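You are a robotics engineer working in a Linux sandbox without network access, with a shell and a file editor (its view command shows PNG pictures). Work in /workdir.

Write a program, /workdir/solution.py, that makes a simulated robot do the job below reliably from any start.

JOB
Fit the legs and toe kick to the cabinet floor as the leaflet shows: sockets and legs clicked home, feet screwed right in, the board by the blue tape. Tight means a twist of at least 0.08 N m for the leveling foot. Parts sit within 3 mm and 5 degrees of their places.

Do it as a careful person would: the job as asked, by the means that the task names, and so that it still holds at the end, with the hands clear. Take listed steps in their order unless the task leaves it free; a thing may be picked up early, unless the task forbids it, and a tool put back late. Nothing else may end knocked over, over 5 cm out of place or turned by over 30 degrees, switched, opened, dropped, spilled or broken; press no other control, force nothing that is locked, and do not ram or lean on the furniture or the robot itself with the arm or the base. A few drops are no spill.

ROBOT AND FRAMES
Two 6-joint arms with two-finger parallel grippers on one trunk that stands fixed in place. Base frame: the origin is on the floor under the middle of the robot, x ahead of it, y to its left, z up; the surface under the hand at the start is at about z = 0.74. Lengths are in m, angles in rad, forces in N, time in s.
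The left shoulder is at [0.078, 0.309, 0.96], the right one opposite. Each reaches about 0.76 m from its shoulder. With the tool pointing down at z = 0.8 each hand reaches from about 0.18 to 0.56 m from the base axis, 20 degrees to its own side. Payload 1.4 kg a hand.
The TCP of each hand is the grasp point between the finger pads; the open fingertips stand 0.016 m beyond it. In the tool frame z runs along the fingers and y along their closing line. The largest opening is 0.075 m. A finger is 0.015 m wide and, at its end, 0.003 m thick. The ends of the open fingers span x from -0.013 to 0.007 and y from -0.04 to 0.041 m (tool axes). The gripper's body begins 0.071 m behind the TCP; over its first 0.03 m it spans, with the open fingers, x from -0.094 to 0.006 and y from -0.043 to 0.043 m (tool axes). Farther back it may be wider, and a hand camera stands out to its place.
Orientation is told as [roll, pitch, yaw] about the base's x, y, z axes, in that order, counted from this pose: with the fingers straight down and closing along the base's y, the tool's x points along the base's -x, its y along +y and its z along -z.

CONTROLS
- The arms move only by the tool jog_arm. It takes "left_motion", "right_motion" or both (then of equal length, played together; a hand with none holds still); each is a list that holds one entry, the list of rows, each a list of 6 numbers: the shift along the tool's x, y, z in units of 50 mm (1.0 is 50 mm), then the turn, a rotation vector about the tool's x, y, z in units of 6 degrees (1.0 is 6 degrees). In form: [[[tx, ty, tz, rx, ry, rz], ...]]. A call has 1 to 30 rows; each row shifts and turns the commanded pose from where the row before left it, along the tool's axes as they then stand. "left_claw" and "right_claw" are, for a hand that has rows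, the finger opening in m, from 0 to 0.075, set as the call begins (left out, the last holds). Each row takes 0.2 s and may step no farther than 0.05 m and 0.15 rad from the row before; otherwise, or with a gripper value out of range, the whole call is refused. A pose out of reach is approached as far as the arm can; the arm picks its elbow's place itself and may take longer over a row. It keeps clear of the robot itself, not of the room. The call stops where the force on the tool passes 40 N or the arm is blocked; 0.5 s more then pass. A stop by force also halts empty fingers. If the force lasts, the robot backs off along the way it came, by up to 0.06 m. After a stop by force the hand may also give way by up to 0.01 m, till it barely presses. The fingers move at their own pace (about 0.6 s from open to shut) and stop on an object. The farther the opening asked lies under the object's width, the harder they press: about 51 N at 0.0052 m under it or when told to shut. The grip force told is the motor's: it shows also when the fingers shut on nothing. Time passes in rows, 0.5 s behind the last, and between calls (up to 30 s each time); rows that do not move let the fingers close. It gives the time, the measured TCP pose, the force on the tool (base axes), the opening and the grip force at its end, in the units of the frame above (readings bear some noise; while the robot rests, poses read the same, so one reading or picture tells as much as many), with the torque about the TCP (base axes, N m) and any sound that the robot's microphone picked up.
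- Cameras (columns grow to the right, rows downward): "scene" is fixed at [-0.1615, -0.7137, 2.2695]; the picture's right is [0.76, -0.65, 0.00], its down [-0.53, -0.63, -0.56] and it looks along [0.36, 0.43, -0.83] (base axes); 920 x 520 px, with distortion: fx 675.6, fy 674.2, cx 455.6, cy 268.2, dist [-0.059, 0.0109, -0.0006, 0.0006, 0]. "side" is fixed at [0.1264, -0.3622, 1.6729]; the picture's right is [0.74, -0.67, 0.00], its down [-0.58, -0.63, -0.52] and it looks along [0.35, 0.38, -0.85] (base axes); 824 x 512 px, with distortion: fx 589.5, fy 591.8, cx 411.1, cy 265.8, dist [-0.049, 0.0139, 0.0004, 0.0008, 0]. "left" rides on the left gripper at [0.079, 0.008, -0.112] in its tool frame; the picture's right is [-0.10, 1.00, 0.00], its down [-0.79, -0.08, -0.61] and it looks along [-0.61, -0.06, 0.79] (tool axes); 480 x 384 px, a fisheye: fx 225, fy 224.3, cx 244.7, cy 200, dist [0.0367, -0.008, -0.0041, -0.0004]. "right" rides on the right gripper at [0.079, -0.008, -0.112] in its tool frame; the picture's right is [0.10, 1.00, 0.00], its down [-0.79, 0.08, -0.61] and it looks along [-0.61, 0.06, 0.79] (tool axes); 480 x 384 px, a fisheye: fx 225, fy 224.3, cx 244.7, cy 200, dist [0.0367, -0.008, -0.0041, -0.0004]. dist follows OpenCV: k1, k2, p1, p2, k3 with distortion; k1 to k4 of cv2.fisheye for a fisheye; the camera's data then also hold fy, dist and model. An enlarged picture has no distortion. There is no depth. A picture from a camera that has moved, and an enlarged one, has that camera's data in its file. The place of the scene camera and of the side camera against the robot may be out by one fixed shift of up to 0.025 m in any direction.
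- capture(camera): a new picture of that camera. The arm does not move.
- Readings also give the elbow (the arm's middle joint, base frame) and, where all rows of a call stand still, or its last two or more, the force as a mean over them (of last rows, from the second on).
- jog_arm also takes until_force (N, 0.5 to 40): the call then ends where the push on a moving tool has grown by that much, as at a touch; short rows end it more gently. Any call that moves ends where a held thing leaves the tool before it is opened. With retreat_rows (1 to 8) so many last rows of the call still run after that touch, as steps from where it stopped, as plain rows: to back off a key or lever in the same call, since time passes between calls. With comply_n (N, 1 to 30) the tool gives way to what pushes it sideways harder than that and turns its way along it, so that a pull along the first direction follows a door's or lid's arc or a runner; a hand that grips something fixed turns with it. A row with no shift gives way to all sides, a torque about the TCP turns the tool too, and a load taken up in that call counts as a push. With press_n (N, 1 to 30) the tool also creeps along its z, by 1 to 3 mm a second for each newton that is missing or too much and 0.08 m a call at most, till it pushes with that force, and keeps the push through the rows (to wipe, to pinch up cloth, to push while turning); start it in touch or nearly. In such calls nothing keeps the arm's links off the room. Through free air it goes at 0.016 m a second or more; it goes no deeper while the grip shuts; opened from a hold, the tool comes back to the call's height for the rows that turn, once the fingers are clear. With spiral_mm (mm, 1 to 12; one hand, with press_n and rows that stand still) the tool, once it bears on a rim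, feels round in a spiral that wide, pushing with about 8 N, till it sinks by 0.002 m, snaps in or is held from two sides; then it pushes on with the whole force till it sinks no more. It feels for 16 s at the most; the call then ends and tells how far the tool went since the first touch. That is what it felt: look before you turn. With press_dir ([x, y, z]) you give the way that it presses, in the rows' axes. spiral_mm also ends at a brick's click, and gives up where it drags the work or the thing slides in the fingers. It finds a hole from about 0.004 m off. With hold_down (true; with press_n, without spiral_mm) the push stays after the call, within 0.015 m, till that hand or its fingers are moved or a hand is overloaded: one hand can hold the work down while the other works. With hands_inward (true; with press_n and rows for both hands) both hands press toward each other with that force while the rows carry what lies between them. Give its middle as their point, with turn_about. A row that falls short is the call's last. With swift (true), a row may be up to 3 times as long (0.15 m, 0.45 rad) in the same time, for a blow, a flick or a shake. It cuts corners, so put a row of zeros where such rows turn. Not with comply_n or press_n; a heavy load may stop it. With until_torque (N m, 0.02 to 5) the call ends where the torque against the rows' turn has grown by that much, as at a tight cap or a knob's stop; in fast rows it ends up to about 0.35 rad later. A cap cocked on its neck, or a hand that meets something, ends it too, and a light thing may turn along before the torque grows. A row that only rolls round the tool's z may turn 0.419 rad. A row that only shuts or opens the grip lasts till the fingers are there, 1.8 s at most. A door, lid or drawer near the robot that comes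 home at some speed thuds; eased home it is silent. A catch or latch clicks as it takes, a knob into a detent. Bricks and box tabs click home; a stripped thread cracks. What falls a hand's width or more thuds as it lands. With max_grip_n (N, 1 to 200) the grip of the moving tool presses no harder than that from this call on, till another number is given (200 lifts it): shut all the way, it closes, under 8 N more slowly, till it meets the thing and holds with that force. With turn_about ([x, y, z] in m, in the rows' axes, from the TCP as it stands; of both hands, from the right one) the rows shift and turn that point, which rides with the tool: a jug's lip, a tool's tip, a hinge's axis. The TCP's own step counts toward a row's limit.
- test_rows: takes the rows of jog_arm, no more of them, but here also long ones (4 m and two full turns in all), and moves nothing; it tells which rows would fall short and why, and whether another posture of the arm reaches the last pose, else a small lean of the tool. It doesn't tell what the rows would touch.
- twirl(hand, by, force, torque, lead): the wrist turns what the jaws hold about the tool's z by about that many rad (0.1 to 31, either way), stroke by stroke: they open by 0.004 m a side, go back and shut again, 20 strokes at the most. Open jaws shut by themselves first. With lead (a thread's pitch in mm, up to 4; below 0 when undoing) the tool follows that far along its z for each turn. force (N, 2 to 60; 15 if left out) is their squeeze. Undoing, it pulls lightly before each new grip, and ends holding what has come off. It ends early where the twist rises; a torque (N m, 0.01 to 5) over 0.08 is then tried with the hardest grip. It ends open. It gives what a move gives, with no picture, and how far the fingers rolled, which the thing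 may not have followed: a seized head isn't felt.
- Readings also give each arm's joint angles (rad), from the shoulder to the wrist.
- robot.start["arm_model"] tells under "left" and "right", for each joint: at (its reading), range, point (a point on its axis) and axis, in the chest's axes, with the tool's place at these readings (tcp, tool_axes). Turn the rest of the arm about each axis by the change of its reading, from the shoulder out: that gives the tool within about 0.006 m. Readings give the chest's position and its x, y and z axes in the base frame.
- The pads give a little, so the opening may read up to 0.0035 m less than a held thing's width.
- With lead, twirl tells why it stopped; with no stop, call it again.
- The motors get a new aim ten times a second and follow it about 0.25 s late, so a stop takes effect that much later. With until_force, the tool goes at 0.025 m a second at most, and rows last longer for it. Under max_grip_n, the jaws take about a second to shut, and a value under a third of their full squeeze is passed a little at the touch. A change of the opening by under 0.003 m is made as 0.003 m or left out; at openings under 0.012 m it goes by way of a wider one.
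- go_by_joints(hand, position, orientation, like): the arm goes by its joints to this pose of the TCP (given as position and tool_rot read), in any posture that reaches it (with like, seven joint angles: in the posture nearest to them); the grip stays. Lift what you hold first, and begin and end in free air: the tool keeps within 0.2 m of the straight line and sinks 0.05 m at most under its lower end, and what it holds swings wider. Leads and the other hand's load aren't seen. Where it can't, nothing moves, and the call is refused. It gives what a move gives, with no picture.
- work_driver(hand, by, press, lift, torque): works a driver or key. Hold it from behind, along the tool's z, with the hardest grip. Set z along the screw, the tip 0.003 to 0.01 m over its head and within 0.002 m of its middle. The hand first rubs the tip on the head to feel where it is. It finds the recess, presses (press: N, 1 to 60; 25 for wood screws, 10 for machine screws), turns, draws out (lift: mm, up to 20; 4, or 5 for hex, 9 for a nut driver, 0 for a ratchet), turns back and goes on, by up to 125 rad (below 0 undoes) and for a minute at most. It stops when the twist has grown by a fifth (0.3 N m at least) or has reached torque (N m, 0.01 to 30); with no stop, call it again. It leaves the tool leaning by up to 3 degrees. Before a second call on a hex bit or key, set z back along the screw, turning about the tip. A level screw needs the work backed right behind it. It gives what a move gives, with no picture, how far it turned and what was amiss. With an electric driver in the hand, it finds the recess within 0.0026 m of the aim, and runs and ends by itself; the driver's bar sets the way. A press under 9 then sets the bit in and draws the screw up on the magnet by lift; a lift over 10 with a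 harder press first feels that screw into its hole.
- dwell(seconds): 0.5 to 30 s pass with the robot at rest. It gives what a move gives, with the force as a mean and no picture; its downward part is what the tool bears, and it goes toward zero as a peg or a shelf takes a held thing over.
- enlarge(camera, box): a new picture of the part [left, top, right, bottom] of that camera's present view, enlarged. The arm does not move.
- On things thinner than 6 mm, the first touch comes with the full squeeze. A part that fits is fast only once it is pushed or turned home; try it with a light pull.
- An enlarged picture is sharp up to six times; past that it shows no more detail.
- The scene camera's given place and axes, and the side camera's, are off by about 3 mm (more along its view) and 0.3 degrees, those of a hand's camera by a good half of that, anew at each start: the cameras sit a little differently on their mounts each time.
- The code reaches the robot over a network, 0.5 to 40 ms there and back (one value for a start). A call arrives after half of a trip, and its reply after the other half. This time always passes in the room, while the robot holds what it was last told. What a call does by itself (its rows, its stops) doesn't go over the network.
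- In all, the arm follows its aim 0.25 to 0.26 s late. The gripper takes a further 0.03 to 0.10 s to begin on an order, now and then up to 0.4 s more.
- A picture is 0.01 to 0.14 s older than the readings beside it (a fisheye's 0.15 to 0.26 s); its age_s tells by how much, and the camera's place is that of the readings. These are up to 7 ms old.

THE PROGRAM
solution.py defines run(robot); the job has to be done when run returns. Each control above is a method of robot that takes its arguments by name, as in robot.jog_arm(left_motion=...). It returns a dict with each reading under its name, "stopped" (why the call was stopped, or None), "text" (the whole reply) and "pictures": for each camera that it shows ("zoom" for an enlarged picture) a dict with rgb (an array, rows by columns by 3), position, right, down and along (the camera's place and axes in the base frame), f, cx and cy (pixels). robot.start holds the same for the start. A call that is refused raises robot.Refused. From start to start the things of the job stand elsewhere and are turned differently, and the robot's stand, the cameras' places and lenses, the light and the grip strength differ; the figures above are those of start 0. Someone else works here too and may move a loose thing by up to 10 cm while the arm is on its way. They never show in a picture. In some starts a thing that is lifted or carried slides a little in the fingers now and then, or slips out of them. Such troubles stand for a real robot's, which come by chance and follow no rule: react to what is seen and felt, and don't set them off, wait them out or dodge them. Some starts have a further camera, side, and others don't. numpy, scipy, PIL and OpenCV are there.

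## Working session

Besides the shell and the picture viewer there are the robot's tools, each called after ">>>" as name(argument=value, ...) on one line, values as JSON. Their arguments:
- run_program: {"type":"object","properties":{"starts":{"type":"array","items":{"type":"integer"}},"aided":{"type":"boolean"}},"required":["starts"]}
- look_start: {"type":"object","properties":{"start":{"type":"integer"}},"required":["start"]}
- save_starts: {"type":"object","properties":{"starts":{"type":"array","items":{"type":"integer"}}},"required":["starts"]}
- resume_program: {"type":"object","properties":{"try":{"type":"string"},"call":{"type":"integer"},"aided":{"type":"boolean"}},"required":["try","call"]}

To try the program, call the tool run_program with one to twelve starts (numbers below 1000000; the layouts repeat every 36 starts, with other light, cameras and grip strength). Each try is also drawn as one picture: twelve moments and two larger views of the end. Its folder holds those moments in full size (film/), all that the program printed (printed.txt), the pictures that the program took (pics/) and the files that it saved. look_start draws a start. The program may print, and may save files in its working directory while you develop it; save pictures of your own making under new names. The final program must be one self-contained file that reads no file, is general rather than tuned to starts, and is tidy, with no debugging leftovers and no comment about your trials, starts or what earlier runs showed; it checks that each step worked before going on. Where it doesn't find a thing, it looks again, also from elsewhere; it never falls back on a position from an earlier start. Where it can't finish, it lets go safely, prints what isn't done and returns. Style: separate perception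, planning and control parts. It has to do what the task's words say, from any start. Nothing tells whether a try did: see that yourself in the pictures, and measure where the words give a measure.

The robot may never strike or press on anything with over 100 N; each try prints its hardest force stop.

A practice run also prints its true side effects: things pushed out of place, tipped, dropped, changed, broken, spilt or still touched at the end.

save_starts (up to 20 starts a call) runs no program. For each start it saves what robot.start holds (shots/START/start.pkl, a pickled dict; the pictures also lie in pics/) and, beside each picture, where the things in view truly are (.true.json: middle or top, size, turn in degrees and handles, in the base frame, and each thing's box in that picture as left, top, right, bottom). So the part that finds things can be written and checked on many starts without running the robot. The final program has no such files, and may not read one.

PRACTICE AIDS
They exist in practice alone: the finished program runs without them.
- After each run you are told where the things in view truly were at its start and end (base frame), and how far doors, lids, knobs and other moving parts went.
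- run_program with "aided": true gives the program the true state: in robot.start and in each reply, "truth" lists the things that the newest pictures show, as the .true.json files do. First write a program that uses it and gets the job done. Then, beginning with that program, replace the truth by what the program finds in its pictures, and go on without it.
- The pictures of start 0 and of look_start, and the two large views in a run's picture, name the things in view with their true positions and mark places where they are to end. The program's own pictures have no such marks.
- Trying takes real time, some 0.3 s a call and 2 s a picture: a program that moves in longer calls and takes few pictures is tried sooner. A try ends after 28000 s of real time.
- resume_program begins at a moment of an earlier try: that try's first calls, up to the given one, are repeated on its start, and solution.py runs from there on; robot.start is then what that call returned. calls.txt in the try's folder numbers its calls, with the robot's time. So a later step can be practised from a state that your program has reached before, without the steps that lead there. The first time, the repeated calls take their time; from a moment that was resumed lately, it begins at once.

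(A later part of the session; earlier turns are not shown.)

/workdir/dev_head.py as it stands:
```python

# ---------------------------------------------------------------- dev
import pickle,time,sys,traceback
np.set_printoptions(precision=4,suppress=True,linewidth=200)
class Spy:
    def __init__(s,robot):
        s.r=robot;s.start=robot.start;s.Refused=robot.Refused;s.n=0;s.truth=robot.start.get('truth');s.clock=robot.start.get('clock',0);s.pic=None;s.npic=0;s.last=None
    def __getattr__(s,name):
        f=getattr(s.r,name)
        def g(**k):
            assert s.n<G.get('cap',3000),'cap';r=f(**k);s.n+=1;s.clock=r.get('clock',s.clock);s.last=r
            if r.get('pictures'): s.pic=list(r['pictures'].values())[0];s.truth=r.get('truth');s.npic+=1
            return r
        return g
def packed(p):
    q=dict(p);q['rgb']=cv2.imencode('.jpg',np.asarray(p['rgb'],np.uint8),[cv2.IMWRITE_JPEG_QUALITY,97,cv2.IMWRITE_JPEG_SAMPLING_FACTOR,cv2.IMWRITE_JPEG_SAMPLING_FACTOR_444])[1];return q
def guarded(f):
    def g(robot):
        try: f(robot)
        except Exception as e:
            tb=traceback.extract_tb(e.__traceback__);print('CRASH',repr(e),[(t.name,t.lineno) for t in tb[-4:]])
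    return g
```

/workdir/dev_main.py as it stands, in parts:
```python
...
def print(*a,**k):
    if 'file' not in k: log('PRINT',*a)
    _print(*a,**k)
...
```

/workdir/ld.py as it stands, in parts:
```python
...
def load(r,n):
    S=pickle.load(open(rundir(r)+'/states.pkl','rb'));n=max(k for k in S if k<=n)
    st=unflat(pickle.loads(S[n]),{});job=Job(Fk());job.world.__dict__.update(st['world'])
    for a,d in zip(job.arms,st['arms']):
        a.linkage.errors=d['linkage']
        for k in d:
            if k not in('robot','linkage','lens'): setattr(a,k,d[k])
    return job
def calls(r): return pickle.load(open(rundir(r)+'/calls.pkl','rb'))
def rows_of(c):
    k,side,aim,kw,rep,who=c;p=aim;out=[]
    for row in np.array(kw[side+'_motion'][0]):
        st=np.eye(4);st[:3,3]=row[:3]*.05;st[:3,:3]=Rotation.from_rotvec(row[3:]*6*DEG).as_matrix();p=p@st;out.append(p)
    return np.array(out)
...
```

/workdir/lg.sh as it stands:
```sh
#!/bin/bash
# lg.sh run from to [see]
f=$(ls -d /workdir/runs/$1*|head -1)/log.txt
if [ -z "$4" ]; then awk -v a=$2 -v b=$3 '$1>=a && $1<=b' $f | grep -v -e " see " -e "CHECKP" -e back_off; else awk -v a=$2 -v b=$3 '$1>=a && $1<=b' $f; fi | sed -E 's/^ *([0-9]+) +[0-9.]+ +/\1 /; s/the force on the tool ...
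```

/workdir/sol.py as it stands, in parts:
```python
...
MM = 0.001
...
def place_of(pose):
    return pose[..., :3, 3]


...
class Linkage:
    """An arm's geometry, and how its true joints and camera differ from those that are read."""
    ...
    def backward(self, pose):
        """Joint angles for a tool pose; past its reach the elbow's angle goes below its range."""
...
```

View /workdir/v/a.png

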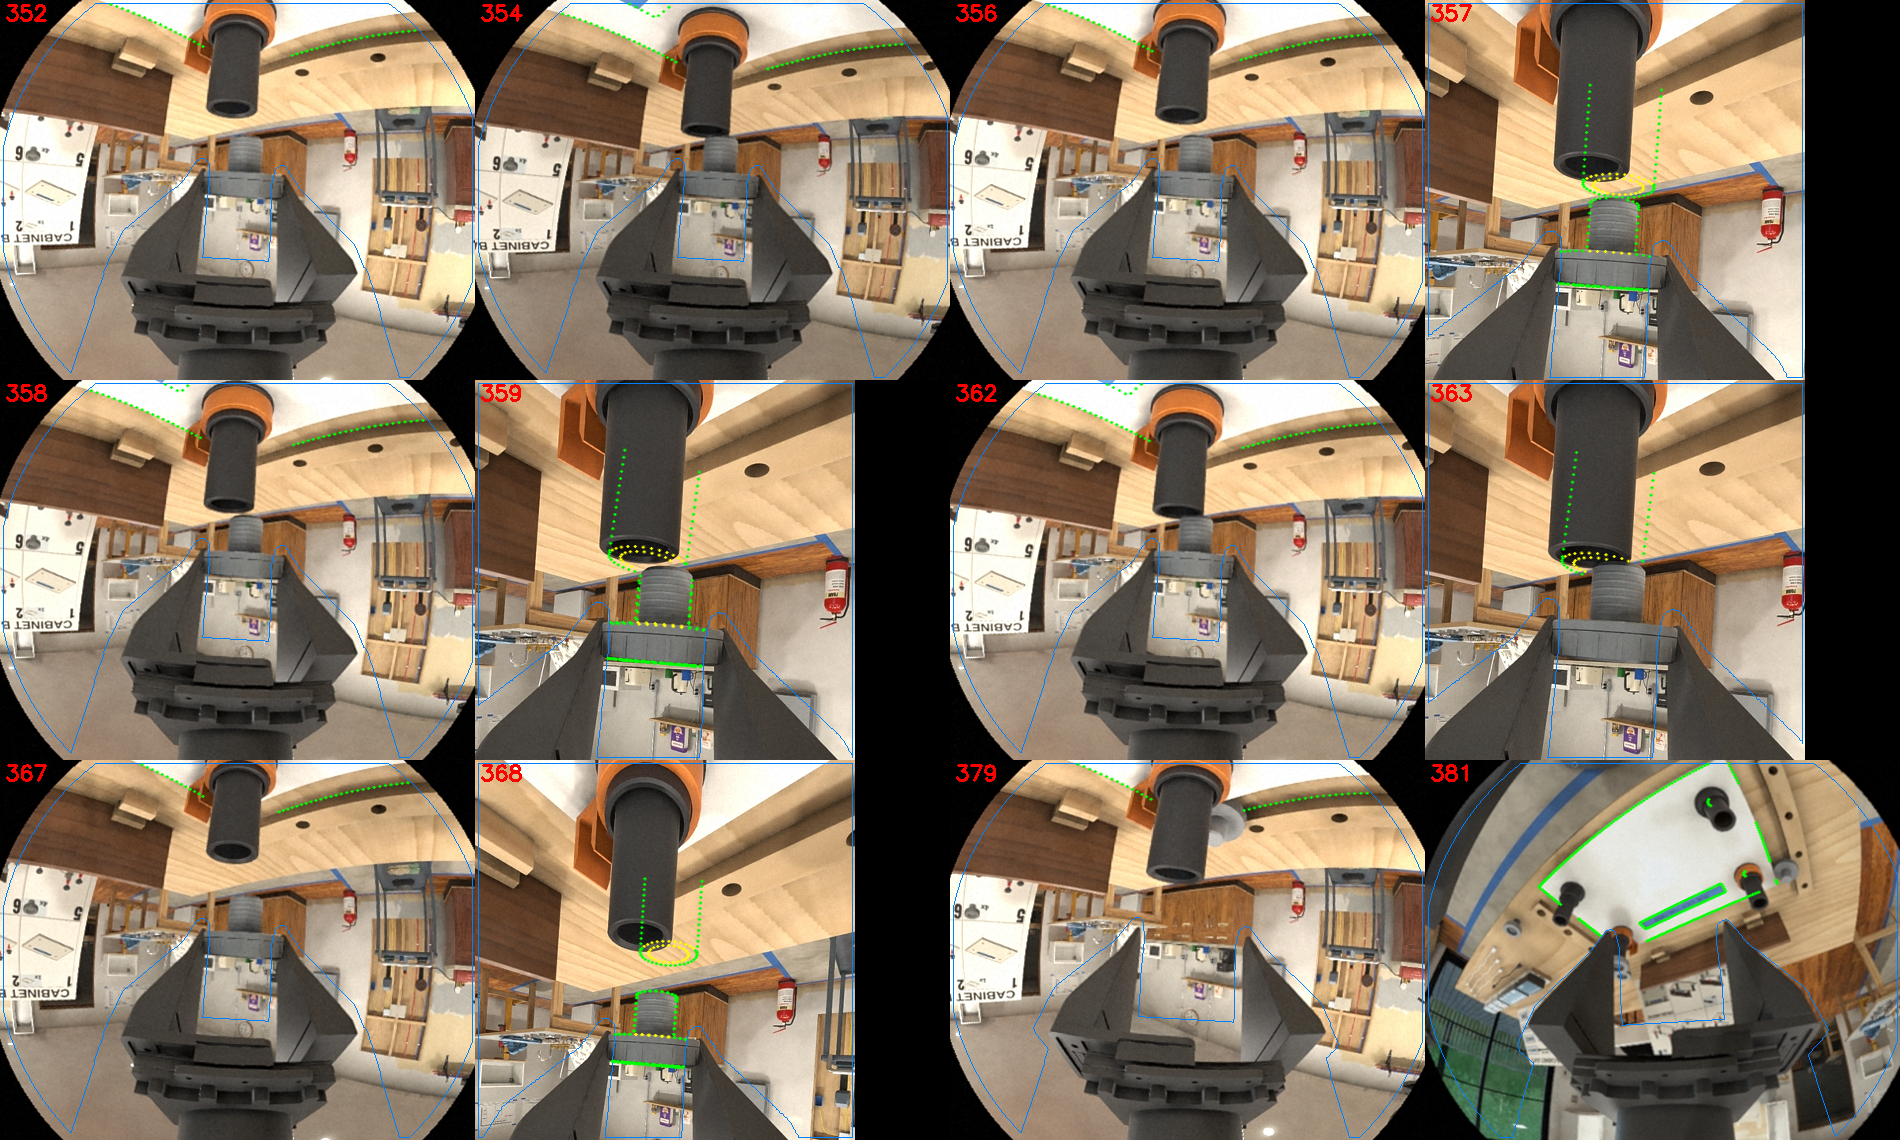

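```bash
cd /workdir && cat > i2.py <<'E'
from ld import *
r=sys.argv[1];a,b=int(sys.argv[2]),int(sys.argv[3]);job=load(r,a)
for c in calls(r):
    if a<=c[0]<=b:
        h=c[1];L=Linkage(h);rows=rows_of(c);rep=c[4];j=np.array(rep[h+'_joint angles'])[[0,1,3,4,5,6]]
        print(c[0],h,c[5],'aim',(place_of(rows[-1])/MM).round(0),'got',(np.array(rep[h+'_position'])/MM).round(0),'J',j.round(2),'dJ',(L.backward(rows[-1])-j).round(2),'F',np.round(rep[h+'_force']),'w',rep[h+'_width'],str(rep['stopped'])[:50] if rep['stopped'] else '')
E
python i2.py 063_start197 1199 1237
```

```text
1199 left travel aim [ 50. 510. 897.] got [ 51. 511. 895.] J [-1.5  -0.43  2.52  0.64  1.81  0.38] dJ [-0.   -0.02  0.01  0.    0.    0.  ] F [ 1.  2. -1.] w 0.0497 
1203 left steer aim [ 47. 516. 889.] got [ 49. 518. 886.] J [-1.51 -0.41  2.55  0.56  1.81  0.36] dJ [-0.01 -0.02  0.    0.01 -0.   -0.  ] F [-0. -1.  0.] w 0.0497 
1206 left steer aim [ 45. 516. 888.] got [ 47. 517. 884.] J [-1.52 -0.4   2.55  0.57  1.8   0.36] dJ [-0.01 -0.02  0.    0.01 -0.01 -0.01] F [-0. -1. -0.] w 0.0497 
1209 left steer aim [ 45. 517. 889.] got [ 47. 518. 886.] J [-1.52 -0.39  2.54  0.58  1.8   0.36] dJ [-0.01 -0.02  0.01  0.   -0.   -0.01] F [-0.  0.  0.] w 0.0497 
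1212 left bear aim [ 45. 517. 875.] got [ 47. 516. 872.] J [-1.52 -0.37  2.58  0.52  1.8   0.36] dJ [-0.01 -0.02  0.   -0.    0.   -0.01] F [-0. -1.  1.] w 0.0497 
1213 left bear aim [ 45. 517. 867.] got [ 47. 516. 867.] J [-1.52 -0.36  2.6   0.49  1.8   0.36] dJ [-0.01 -0.01  0.01 -0.02 -0.   -0.01] F [-0. -1.  2.] w 0.0497 stopped in row 4 (left hand): the force on the too
1214 left bear aim [ 46. 508. 865.] got [ 47. 514. 867.] J [-1.53 -0.38  2.61  0.49  1.8   0.36] dJ [-0.    0.   -0.    0.03 -0.   -0.01] F [-1. -1. -0.] w 0.0495 
1215 left bear aim [ 46. 508. 866.] got [ 47. 514. 867.] J [-1.53 -0.38  2.61  0.49  1.8   0.36] dJ [-0.   -0.   -0.    0.03 -0.   -0.01] F [-0. -1. -1.] w 0.0495 
1216 left bear aim [ 46. 508. 866.] got [ 47. 514. 867.] J [-1.53 -0.38  2.61  0.49  1.8   0.36] dJ [-0.   -0.   -0.    0.03 -0.   -0.01] F [ 0. -0. -2.] w 0.0495 
1217 left bear aim [ 46. 505. 865.] got [ 47. 513. 867.] J [-1.53 -0.38  2.61  0.5   1.79  0.36] dJ [-0.    0.   -0.    0.03 -0.   -0.01] F [1. 2. 1.] w 0.0495 
1218 left bear aim [ 46. 505. 865.] got [ 47. 513. 867.] J [-1.53 -0.38  2.61  0.5   1.79  0.36] dJ [-0.    0.   -0.    0.04 -0.   -0.01] F [0. 2. 3.] w 0.0495 
1219 left glide aim [ 45. 512. 871.] got [ 46. 514. 870.] J [-1.54 -0.4   2.61  0.5   1.78  0.35] dJ [-0.   -0.01  0.    0.01  0.   -0.  ] F [1. 2. 1.] w 0.0495 
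1220 left glide aim [ 44. 513. 873.] got [ 46. 513. 872.] J [-1.55 -0.42  2.61  0.5   1.78  0.35] dJ [-0.   -0.    0.    0.    0.   -0.01] F [ 1.  0. -1.] w 0.0495 
1221 left bear aim [ 45. 499. 869.] got [ 46. 511. 872.] J [-1.55 -0.43  2.62  0.5   1.77  0.35] dJ [-0.01 -0.01  0.01  0.05 -0.   -0.01] F [ 1. -1. -0.] w 0.0495 
1222 left bear aim [ 45. 499. 870.] got [ 46. 511. 872.] J [-1.55 -0.43  2.62  0.5   1.77  0.35] dJ [-0.01 -0.01  0.    0.05 -0.   -0.01] F [ 0. -0. -0.] w 0.0495 
1223 left bear aim [ 44. 503. 872.] got [ 46. 511. 873.] J [-1.55 -0.44  2.62  0.5   1.77  0.34] dJ [-0.01 -0.   -0.    0.04 -0.   -0.01] F [ 1.  2. -0.] w 0.0495 
1224 left bear aim [ 45. 494. 868.] got [ 47. 511. 873.] J [-1.55 -0.44  2.62  0.5   1.77  0.35] dJ [-0.01  0.    0.    0.07 -0.   -0.01] F [ 0.  1. -1.] w 0.0495 
1225 left bear aim [ 45. 494. 869.] got [ 47. 511. 873.] J [-1.55 -0.44  2.62  0.5   1.77  0.35] dJ [-0.01 -0.    0.    0.07 -0.   -0.01] F [-0.  1. -1.] w 0.0495 
1226 left glide aim [ 45. 511. 877.] got [ 46. 514. 877.] J [-1.55 -0.46  2.62  0.49  1.77  0.34] dJ [-0.01 -0.01 -0.    0.02 -0.01 -0.01] F [ 1.  1. -0.] w 0.0495 
1227 left glide aim [ 44. 513. 879.] got [ 46. 516. 879.] J [-1.56 -0.47  2.63  0.48  1.77  0.34] dJ [-0.01 -0.01  0.    0.02 -0.01 -0.01] F [1. 1. 1.] w 0.0495 
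1228 left bear aim [ 44. 500. 874.] got [ 44. 511. 877.] J [-1.57 -0.49  2.65  0.49  1.75  0.33] dJ [ 0.   -0.   -0.    0.05  0.    0.  ] F [ 2.  2. -1.] w 0.0495 
1229 left bear aim [ 44. 500. 873.] got [ 44. 511. 875.] J [-1.57 -0.49  2.65  0.48  1.75  0.33] dJ [ 0.   -0.   -0.    0.05  0.    0.  ] F [1. 0. 2.] w 0.0495 
1230 left bear aim [ 44. 504. 874.] got [ 44. 512. 874.] J [-1.57 -0.48  2.65  0.48  1.76  0.33] dJ [ 0.   -0.01  0.    0.03 -0.    0.  ] F [ 0. -2. -2.] w 0.0495 
1231 left bear aim [ 45. 494. 868.] got [ 45. 510. 872.] J [-1.56 -0.48  2.66  0.47  1.76  0.33] dJ [-0.01 -0.01  0.    0.07 -0.01 -0.  ] F [ 1.  1. -0.] w 0.0495 
1232 left bear aim [ 45. 488. 863.] got [ 44. 511. 872.] J [-1.57 -0.47  2.66  0.47  1.76  0.33] dJ [ 0.   -0.    0.01  0.08 -0.01 -0.  ] F [ 3.  0. -1.] w 0.0495 
1233 left bear aim [ 45. 488. 864.] got [ 44. 511. 872.] J [-1.57 -0.47  2.66  0.47  1.76  0.33] dJ [ 0.   -0.    0.01  0.08 -0.01 -0.  ] F [1. 0. 0.] w 0.0495 
1234 left glide aim [ 43. 511. 876.] got [ 43. 516. 880.] J [-1.57 -0.5   2.65  0.47  1.75  0.32] dJ [-0.   -0.    0.01  0.01 -0.   -0.  ] F [ 2. -2.  1.] w 0.0495 
1235 left glide aim [ 42. 515. 882.] got [ 40. 526. 888.] J [-1.58 -0.51  2.64  0.44  1.76  0.32] dJ [-0.   -0.01  0.01  0.04 -0.02 -0.  ] F [ 1.  0. -1.] w 0.0495 
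1236 left let_go aim [ 42. 515. 882.] got [ 39. 527. 888.] J [-1.59 -0.52  2.64  0.43  1.76  0.31] dJ [-0.   -0.01  0.01  0.04 -0.02 -0.  ] F [ 0.  0. -1.] w 0.0705 
1237 left glide aim [ 42. 515. 917.] got [ 40. 529. 925.] J [-1.58 -0.56  2.52  0.59  1.76  0.32] dJ [-0.01  0.    0.01  0.05 -0.02 -0.  ] F [-1. -0. -1.] w 0.0705 
```

```bash
cd /workdir && ./lg.sh 063_start209 600 645 1 | cut -c1-170;  ./lg.sh 063_start209 940 1100 | cut -c1-170
```

```text
600 swing > @10 F[-2. -1. 14.] T[-0.01 -0.1 0.13]
601 see #266 panel m0.95 d0.95 v0.45 [-0.0 0.1 0.0][-0.0 -0.0 -0.0]
602 see #267 clip m0.82 d0.74 v0.88 [0.9 0.2 0.1][-0.0 0.0 -0.2]
602 clip_turn > 0.0 @1069 T:c(-1 12 20 t0 y0) f(0 1 80 t0 y141)
603 swing > @13 F[-2. -1. 12.] T[ 0.05 -0.06 0.14]
604 see #268 panel m0.95 d0.95 v0.45 [-0.1 0.1 0.1][-0.0 -0.0 0.0]
605 see #269 clip m0.82 d0.74 v0.88 [0.9 0.2 0.1][0.0 0.0 -0.2]
605 clip_turn > -0.0 @1072 T:c(-1 12 20 t0 y0) f(0 1 80 t0 y138)
606 swing > @16 F[1. 1. 15.] T[ 0. -0.03 0.14]
607 see #270 panel m0.95 d0.95 v0.44 [0.0 -0.0 -0.1][-0.0 0.0 -0.0]
608 see #271 clip m0.82 d0.73 v0.88 [0.9 0.2 0.1][0.0 -0.0 -0.2]
608 clip_turn > -0.1 @1075 T:c(-1 12 20 t0 y0) f(0 1 80 t0 y135)
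609 swing > @19 F[3. 1. 15.] T[ 0.02 -0.03 0.15]
610 see #272 panel m0.95 d0.95 v0.44 [0.1 -0.0 0.0][0.0 0.0 0.0]
611 see #273 clip m0.82 d0.74 v0.88 [0.9 0.2 0.1][0.0 -0.0 -0.2]
611 clip_turn > -0.2 @1078 T:c(-1 12 20 t0 y0) f(0 1 80 t0 y132)
612 swing > @22 F[-0. -0. 13.] T[ 0.01 -0.18 0.21]
613 see #274 panel m0.95 d0.95 v0.45 [-0.0 0.0 0.0][-0.0 0.0 -0.0]
614 see #275 clip m0.84 d0.75 v0.88 [0.9 0.3 0.1][-0.0 -0.0 -0.3]
614 clip_turn > -0.3 @1081 T:c(-1 12 20 t0 y0) f(0 1 80 t0 y128)
615 swing > @24 F[2. 0. 14.] T[ 0.09 -0.1 0.27]
618 stroke > 1083 tw 0.27 add 0.19
619 see #276 panel m0.95 d0.95 v0.44 [-0.2 -0.0 0.1][0.0 -0.0 0.0]
620 see #277 clip m0.81 d0.73 v0.88 [0.9 0.2 0.1][0.0 -0.0 0.1]
620 clip_turn > -2.0 @1083 T:c(-1 12 20 t0 y-2) f(0 1 80 t0 y127)
621 see #278 panel m0.95 d0.95 v0.55 [-2.3 0.1 -0.6][0.4 0.1 -0.1]
622 see #279 foot m0.73 d0.72 v0.70 [1.3 -0.6 -1.4][0.3 0.7 0.0]
622 foot_height > h 0.5 off[0.6 0.3] T:c(-1 12 20 t0 y-2) l(0 1 45 t0 y-65) s(0 1 9 t0 y-59) f(0 1 80 t0 y127)
622 miss > @0 [-1.0 -0.8 0.3][-0.1 -0.1 -0.4]
623 CHECKPOINT foot left tape-side
623 take left foot@[233.0 -171.5 759.5]/0 c0.6 lean10 al10 final
626 see #280 foot m0.88 d0.88 v1.00 [2.2 -2.2 7.1][-0.5 0.0 0.1]
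627 PRINT Setback: something is in the fingers' way to the foot.
627 back_off left
629 back_off right
631 check_panel
634 see #281 panel m1.00 d1.00 v0.73 [1.1 0.9 1.3][-0.1 0.0 0.2]
634 check_panel > [397.0 110.8 759.3]-90.3
634 CHECKPOINT foot left tape-side
634 take left foot@[235.3 -173.7 766.6]/1 c1.3 lean1 al0 final
636 see #282 foot m0.91 d0.91 v1.00 [-1.1 1.4 0.3][0.0 0.0 0.0]
638 see #283 foot m0.90 d0.90 v1.00 [-0.2 -0.5 0.1][-0.1 -0.0 -0.0]
638 close_in > [-0.2 1.4 -1.1][0.0 -0.1 0.1]
639 grip > w 49.8
641 seat 0.0 True [-0.2 -0.1 -0.1][-0.0 0.1 0.0] T[2.7 3.7 -9.2] t0/1
641 insert left left tape-side 1.2000
644 see #286 panel m0.98 d0.98 v0.49 [-0.8 1.6 -0.1][0.0 0.1 -0.1]
645 see #287 leg m0.83 d0.83 v0.14 [0.9 0.2 -0.0][-0.2 0.6 -0.0]
645 gauge > [0.3 -1.5 42.2][0.2 -0.5 -0.0] rl0.6 T:c(0 12 21 t1 y3) l(0 1 46 t1 y-120) f(2 2 121 t1 y-167) s(0 -0 10 t1 y-3)
940 foot_height > h 1.3 off[0.3 -1.0] T:s(1 -0 9 t0 y8) l(1 -0 45 t0 y128) f(1 -0 81 t0 y-78)
940 miss > @0 [-0.9 2.2 -1.1][0.3 0.1 0.0]
941 grip > w 50.1
942 swing > @96 F[1. 3. 13.] T[-0.06 -0.12 0.24]
943 swing > @108 F[1. 3. 12.] T[-0.16 -0.03 0.26]
944 swing > @120 F[-1. 1. 11.] T[ 0.01 -0.12 0.23]
947 stroke > 1155 tw 0.23 add 0.20
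948 grip > w 50.1
949 swing > @96 F[-2. -0. 9.] T[ 0.05 -0.13 0.22]
950 swing > @108 F[2. 3. 12.] T[-0.13 -0.06 0.2 ]
951 swing > @120 F[1. 2. 10.] T[-0.06 -0.04 0.23]
954 stroke > 1275 tw 0.23 add 0.17
956 foot_height > h 0.9 off[0.4 -1.0] T:s(1 -0 9 t0 y179) l(1 -0 45 t0 y-61) f(1 -0 80 t0 y48)
956 miss > @0 [1.0 1.3 -2.3][0.0 0.0 0.3]
957 take left foot@[230.7 -270.4 760.4]/1 c2.1 lean36 al36 final
960 PRINT Setback: the left arm fell short of its goal.
964 check_panel
967 check_panel > [396.7 110.2 758.7]-90.2
967 take left foot@[230.7 -270.4 760.4]/1 c4.1 lean36 al36 final
968 PRINT Setback: the left arm fell short of its goal.
972 check_panel
975 check_panel > [397.1 110.5 759.1]-90.1
975 take left foot@[230.7 -270.4 760.4]/1 c5.4 lean36 al36 final
976 PRINT Setback: the left arm fell short of its goal.
980 check_panel
984 check_panel > [396.9 110.4 758.6]-90.2
984 take left foot@[230.7 -270.4 760.4]/1 c5.8 lean28 al28 final
987 PRINT Setback: something is in the fingers' way to the foot.
991 check_panel
993 check_panel > [397.3 110.4 759.1]-90.1
993 take left foot@[232.0 -273.3 768.6]/1 c6.4 lean45 al44 final
996 PRINT Setback: something is in the fingers' way to the foot.
1000 check_panel
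1002 check_panel > [397.2 110.4 759.2]-90.1
1002 take left foot@[231.7 -272.2 770.4]/1 c9.4 lean29 al28 final
1005 PRINT Setback: something is in the fingers' way to the foot.
1009 check_panel
1012 check_panel > [397.6 110.8 759.2]-90.1
1012 take left foot@[232.5 -273.0 770.7]/1 c7.4 lean29 al28 final
1015 PRINT Setback: something is in the fingers' way to the foot.
1019 check_panel
1022 check_panel > [397.1 110.5 758.9]-90.1
1022 take right foot@[231.3 -273.1 770.1]/1 c13.0 lean27 al28 stage[377.1 110.6 757.2]
1027 close_in > [0.3 1.1 5.9][-0.0 -0.2 0.1]
1028 grip > w 49.6
1030 seat 0.0 True [-0.8 1.1 0.2][0.1 -0.2 -0.0] T[5.8 6.0 -1.1] t0/1
1030 set_down right
1036 !force 
1036 let_go right 0.0705
1041 take left foot@[386.3 128.1 780.1]/4 c5.0 lean14 al10 final
1048 close_in > [-0.7 0.4 -0.2][-0.4 -0.1 0.0]
1049 grip > w 49.6
1051 seat 0.0 True [-0.2 1.4 -0.0][0.0 -2.9 0.0] T[-1.1 4.3 -2.8] t0/1
1051 insert left left plain 1.2000
1053 seat 0.22 True [0.6 -1.4 -0.2][-0.2 -1.0 -0.1] T[0.5 0.8 -1.2] t1/1
1055 gauge > [3.3 -0.7 39.9][-0.4 -1.2 0.0] rl0.0 T:f(2 1 119 t1 y119) s(1 -1 10 t0 y-70) l(1 -1 47 t0 y-13)
1058 gauge > [-0.7 -0.4 29.0][-0.2 0.3 0.0] rl0.0 T:f(1 -2 108 t0 y119) s(1 -1 10 t0 y-70) l(1 -1 47 t0 y-13)
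1061 gauge > [-1.0 -0.0 28.3][-0.3 0.4 0.0] rl0.0 T:f(1 -2 107 t0 y119) s(1 -1 10 t0 y-70) l(1 -1 47 t0 y-13)
1064 gauge > [1.3 0.0 29.3][-0.3 0.1 0.0] rl0.0 T:f(1 1 109 t0 y119) s(1 -1 10 t0 y-70) l(1 -1 47 t0 y-13)
1067 gauge > [0.1 0.3 27.4][-0.3 0.2 0.0] rl0.0 T:f(1 -1 106 t0 y119) s(1 -1 10 t0 y-70) l(1 -1 47 t0 y-13)
1068 go > 11.4/0N d 10.1 off[0.3 -0.8 -0.0][-0.0 -0.1 -0.1] F[0. 0. 1.] T[-0.02 0.02 -0.02]
1069 !force 
1069 go > 19.4/0N d 15.6 off[-0.8 -0.3 0.0][0.0 0.0 -0.1] F[-1. 0. 1.] T[ 0. 0. -0.03]
1070 go > 15.6/5N d 14.8 off[2.8 -0.6 -0.0][0.4 -0.6 -0.3] F[-3. 1. -2.] T[-0.07 0.07 -0.02]
1071 go > 14.8/5N d 14.5 off[3.9 -0.9 -0.0][0.4 -1.0 -0.4] F[1. 0. -1.] T[-0.01 0.05 -0.01]
1072 go > 14.5/5N d 14.5 off[3.9 -0.9 -0.0][0.4 -1.0 -0.4] F[1. 0. -0.] T[-0.02 0.09 -0.01]
1073 go > 14.5/7N d 14.4 off[5.9 -0.9 -0.0][0.5 -1.4 -0.4] F[-1. 0. 0.] T[-0.01 0.05 0.02]
1074 go > 14.4/7N d 14.4 off[5.9 -0.9 -0.0][0.5 -1.4 -0.4] F[-1. -0. 0.] T[-0.02 0.06 0.05]
1077 go > 6.5/7N wig d 7.2 off[4.6 -0.6 -0.0][0.7 -1.2 -0.4] F[-1. 0. -0.] T[ 0.01 0.1 -0.01]
1078 go > 7.2/7N d 7.2 off[4.6 -0.6 -0.0][0.7 -1.2 -0.4] F[-1. 0. -1.] T[ 0.01 0.09 -0.02]
1079 go > 7.2/5N d 7.5 off[3.8 -0.5 -0.0][0.7 -1.1 -0.4] F[0. 0. -0.] T[ 0.03 0.05 -0.02]
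1080 go > 7.5/10N d 9.0 off[5.9 -0.2 -0.0][0.7 -1.4 -0.3] F[-1. 0. 1.] T[ 0.02 0.11 -0.03]
1081 go > 9.0/10N d 10.2 off[5.4 -0.4 -0.0][0.6 -1.5 -0.3] F[-1. 0. 1.] T[-0.01 0.09 0.01]
1084 go > 3.9/7N wig d 2.9 off[4.6 -1.3 -0.0][0.6 -1.1 -0.3] F[-2. 1. 1.] T[0.01 0.03 0. ]
1085 go > 2.9/7N d 2.5 off[4.8 -0.9 -0.0][0.6 -1.1 -0.2] F[-2. 1. -1.] T[0.01 0.01 0. ]
1086 go > 2.5/5N d 1.4 off[4.8 -1.6 -0.0][0.6 -1.3 -0.4] F[2. -0. 0.] T[-0.05 0. -0.03]
1087 go > 1.4/10N d 1.6 off[6.4 -1.3 -0.0][0.6 -1.5 -0.3] F[-2. 0. 2.] T[0.04 0.09 0. ]
1088 go > 1.6/13N d 2.2 off[6.1 -1.6 -0.0][0.6 -1.5 -0.3] F[-2. 1. 3.] T[-0.03 0.13 0.01]
1089 go > 2.2/13N d 2.3 off[6.1 -1.6 -0.0][0.6 -1.5 -0.3] F[-2. 1. 3.] T[-0.01 0.09 0.01]
1089 leave left left plain 0.0705 0.0090 0.0035 False
1089 let_go left 0.0705
1092 ! | thud, thud, thud [[0.6, 1.0, -0.9]]
1095 PRINT Setback: the foot did not go right home.
1100 PRINT Not done: the foot at the left plain hole.
1100 PRINT Not done: the board.
```

```bash
cd /workdir; ls; wc src/*; cat ed.py; cat mk.sh; cat dv.sh
```

```text
__pycache__
b1.py
b2.py
b3.py
b3_0.pkl
b3_1.pkl
b4.py
b5.py
bev.pkl
c1.py
c2.py
c3.py
c4.py
c5.py
c6.py
cal.pkl
cal2.pkl
dev_1.py
dev_2.py
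dev_b.py
dev_c.py
dev_f.py
dev_head.py
dev_k.py
dev_lean.py
dev_main.py
dev_r.py
dev_s.py
dev_survey.py
dev_t.py
dev_x.py
dev_y.py
devcam.py
devexp.py
devkin.py
devlib.py
dv.sh
e1.py
e2.py
ed.py
go.sh
h1.py
h10.py
h2.py
h3.py
h4.py
h5.py
h6.py
h7.py
h8.py
h9.py
i1.py
i2.py
ld.py
lg.sh
lib_truth.py
log.txt
m0.txt
m1.txt
mk.sh
mock.py
mont.py
pics
runs
shots
show_truth.py
sol.py
solution.py
src
src_bak1
src_bak10
src_bak11
src_bak12
src_bak13
src_bak14
src_bak15
src_bak16
src_bak2
src_bak3
src_bak4
src_bak5
src_bak6
src_bak7
src_bak8
src_bak9
start0
t1.py
t2.py
t3.py
t4.py
t5.py
t6.py
t7.py
t8.py
t9.py
u1.py
u2.py
u3.py
u4.py
u5.py
u6.py
u7.py
u8.py
u9.py
v
w0.py
w1.py
w2.py
w3.py
w4.py
w5.py
w6.py
w7.py
x1.py
x10.py
x11.py
x12.py
x13.py
x14.py
x15.py
x16.py
x17.py
x18.py
x19.py
x2.py
x20.py
x21.py
x22.py
x23.py
x24.py
x25.py
x26.py
x27.py
x28.py
x29.py
x3.py
x30.py
x31.py
x32.py
x33.py
x34.py
x35.py
x4.py
x40.py
x41.py
x42.py
x43.py
x44.py
x45.py
x46.py
x47.py
x5.py
x6.py
x7.py
x8.py
x9.py
y1.py
y2.py
z1.py
z2.py
z3.py
z4.py
z5.py
   479   3351  24163 src/a_base.py
   469   3300  27203 src/b_see.py
   523   4242  32373 src/c_plan.py
   298   1850  16026 src/d_act.py
   426   2892  25771 src/e_job.py
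   535   3259  27968 src/f_fit.py
   172    701   7434 src/g_job.py
  2902  19595 160938 total
import re
def sub(p,a,b,n=1):
    p='/workdir/src/'+p if '.' in p and not p.startswith('dev') else '/workdir/'+p
    s=open(p).read();assert s.count(a)>=1,('missing',a[:60]);assert n==0 or s.count(a)==n,('count',s.count(a),a[:60]);open(p,'w').write(s.replace(a,b))
def method(p,name,new):
    """replace a def (method or function) by new text"""
    p='/workdir/src/'+p;L=open(p).read().split('\n')
    idx=[i for i,l in enumerate(L) if re.match(r'\s*def %s\('%name,l)];assert len(idx)==1,(name,idx)
    i=idx[0];ind=len(L[i])-len(L[i].lstrip());j=i+1
    while j<len(L) and (not L[j].strip() or len(L[j])-len(L[j].lstrip())>ind): j+=1
    while not L[j-1].strip(): j-=1
    while L[i-1].strip().startswith('@'): i-=1
    if not new.strip(): j+=1
    L[i:j]=new.strip('\n').split('\n') if new.strip() else [];open(p,'w').write('\n'.join(L))
#!/bin/bash
cd /workdir; cat src/[a-g]_*.py > sol.py
#!/bin/bash
cd /workdir; ./mk.sh; cat sol.py dev_head.py dev_main.py $1 > solution.py; python -c "import solution"
```

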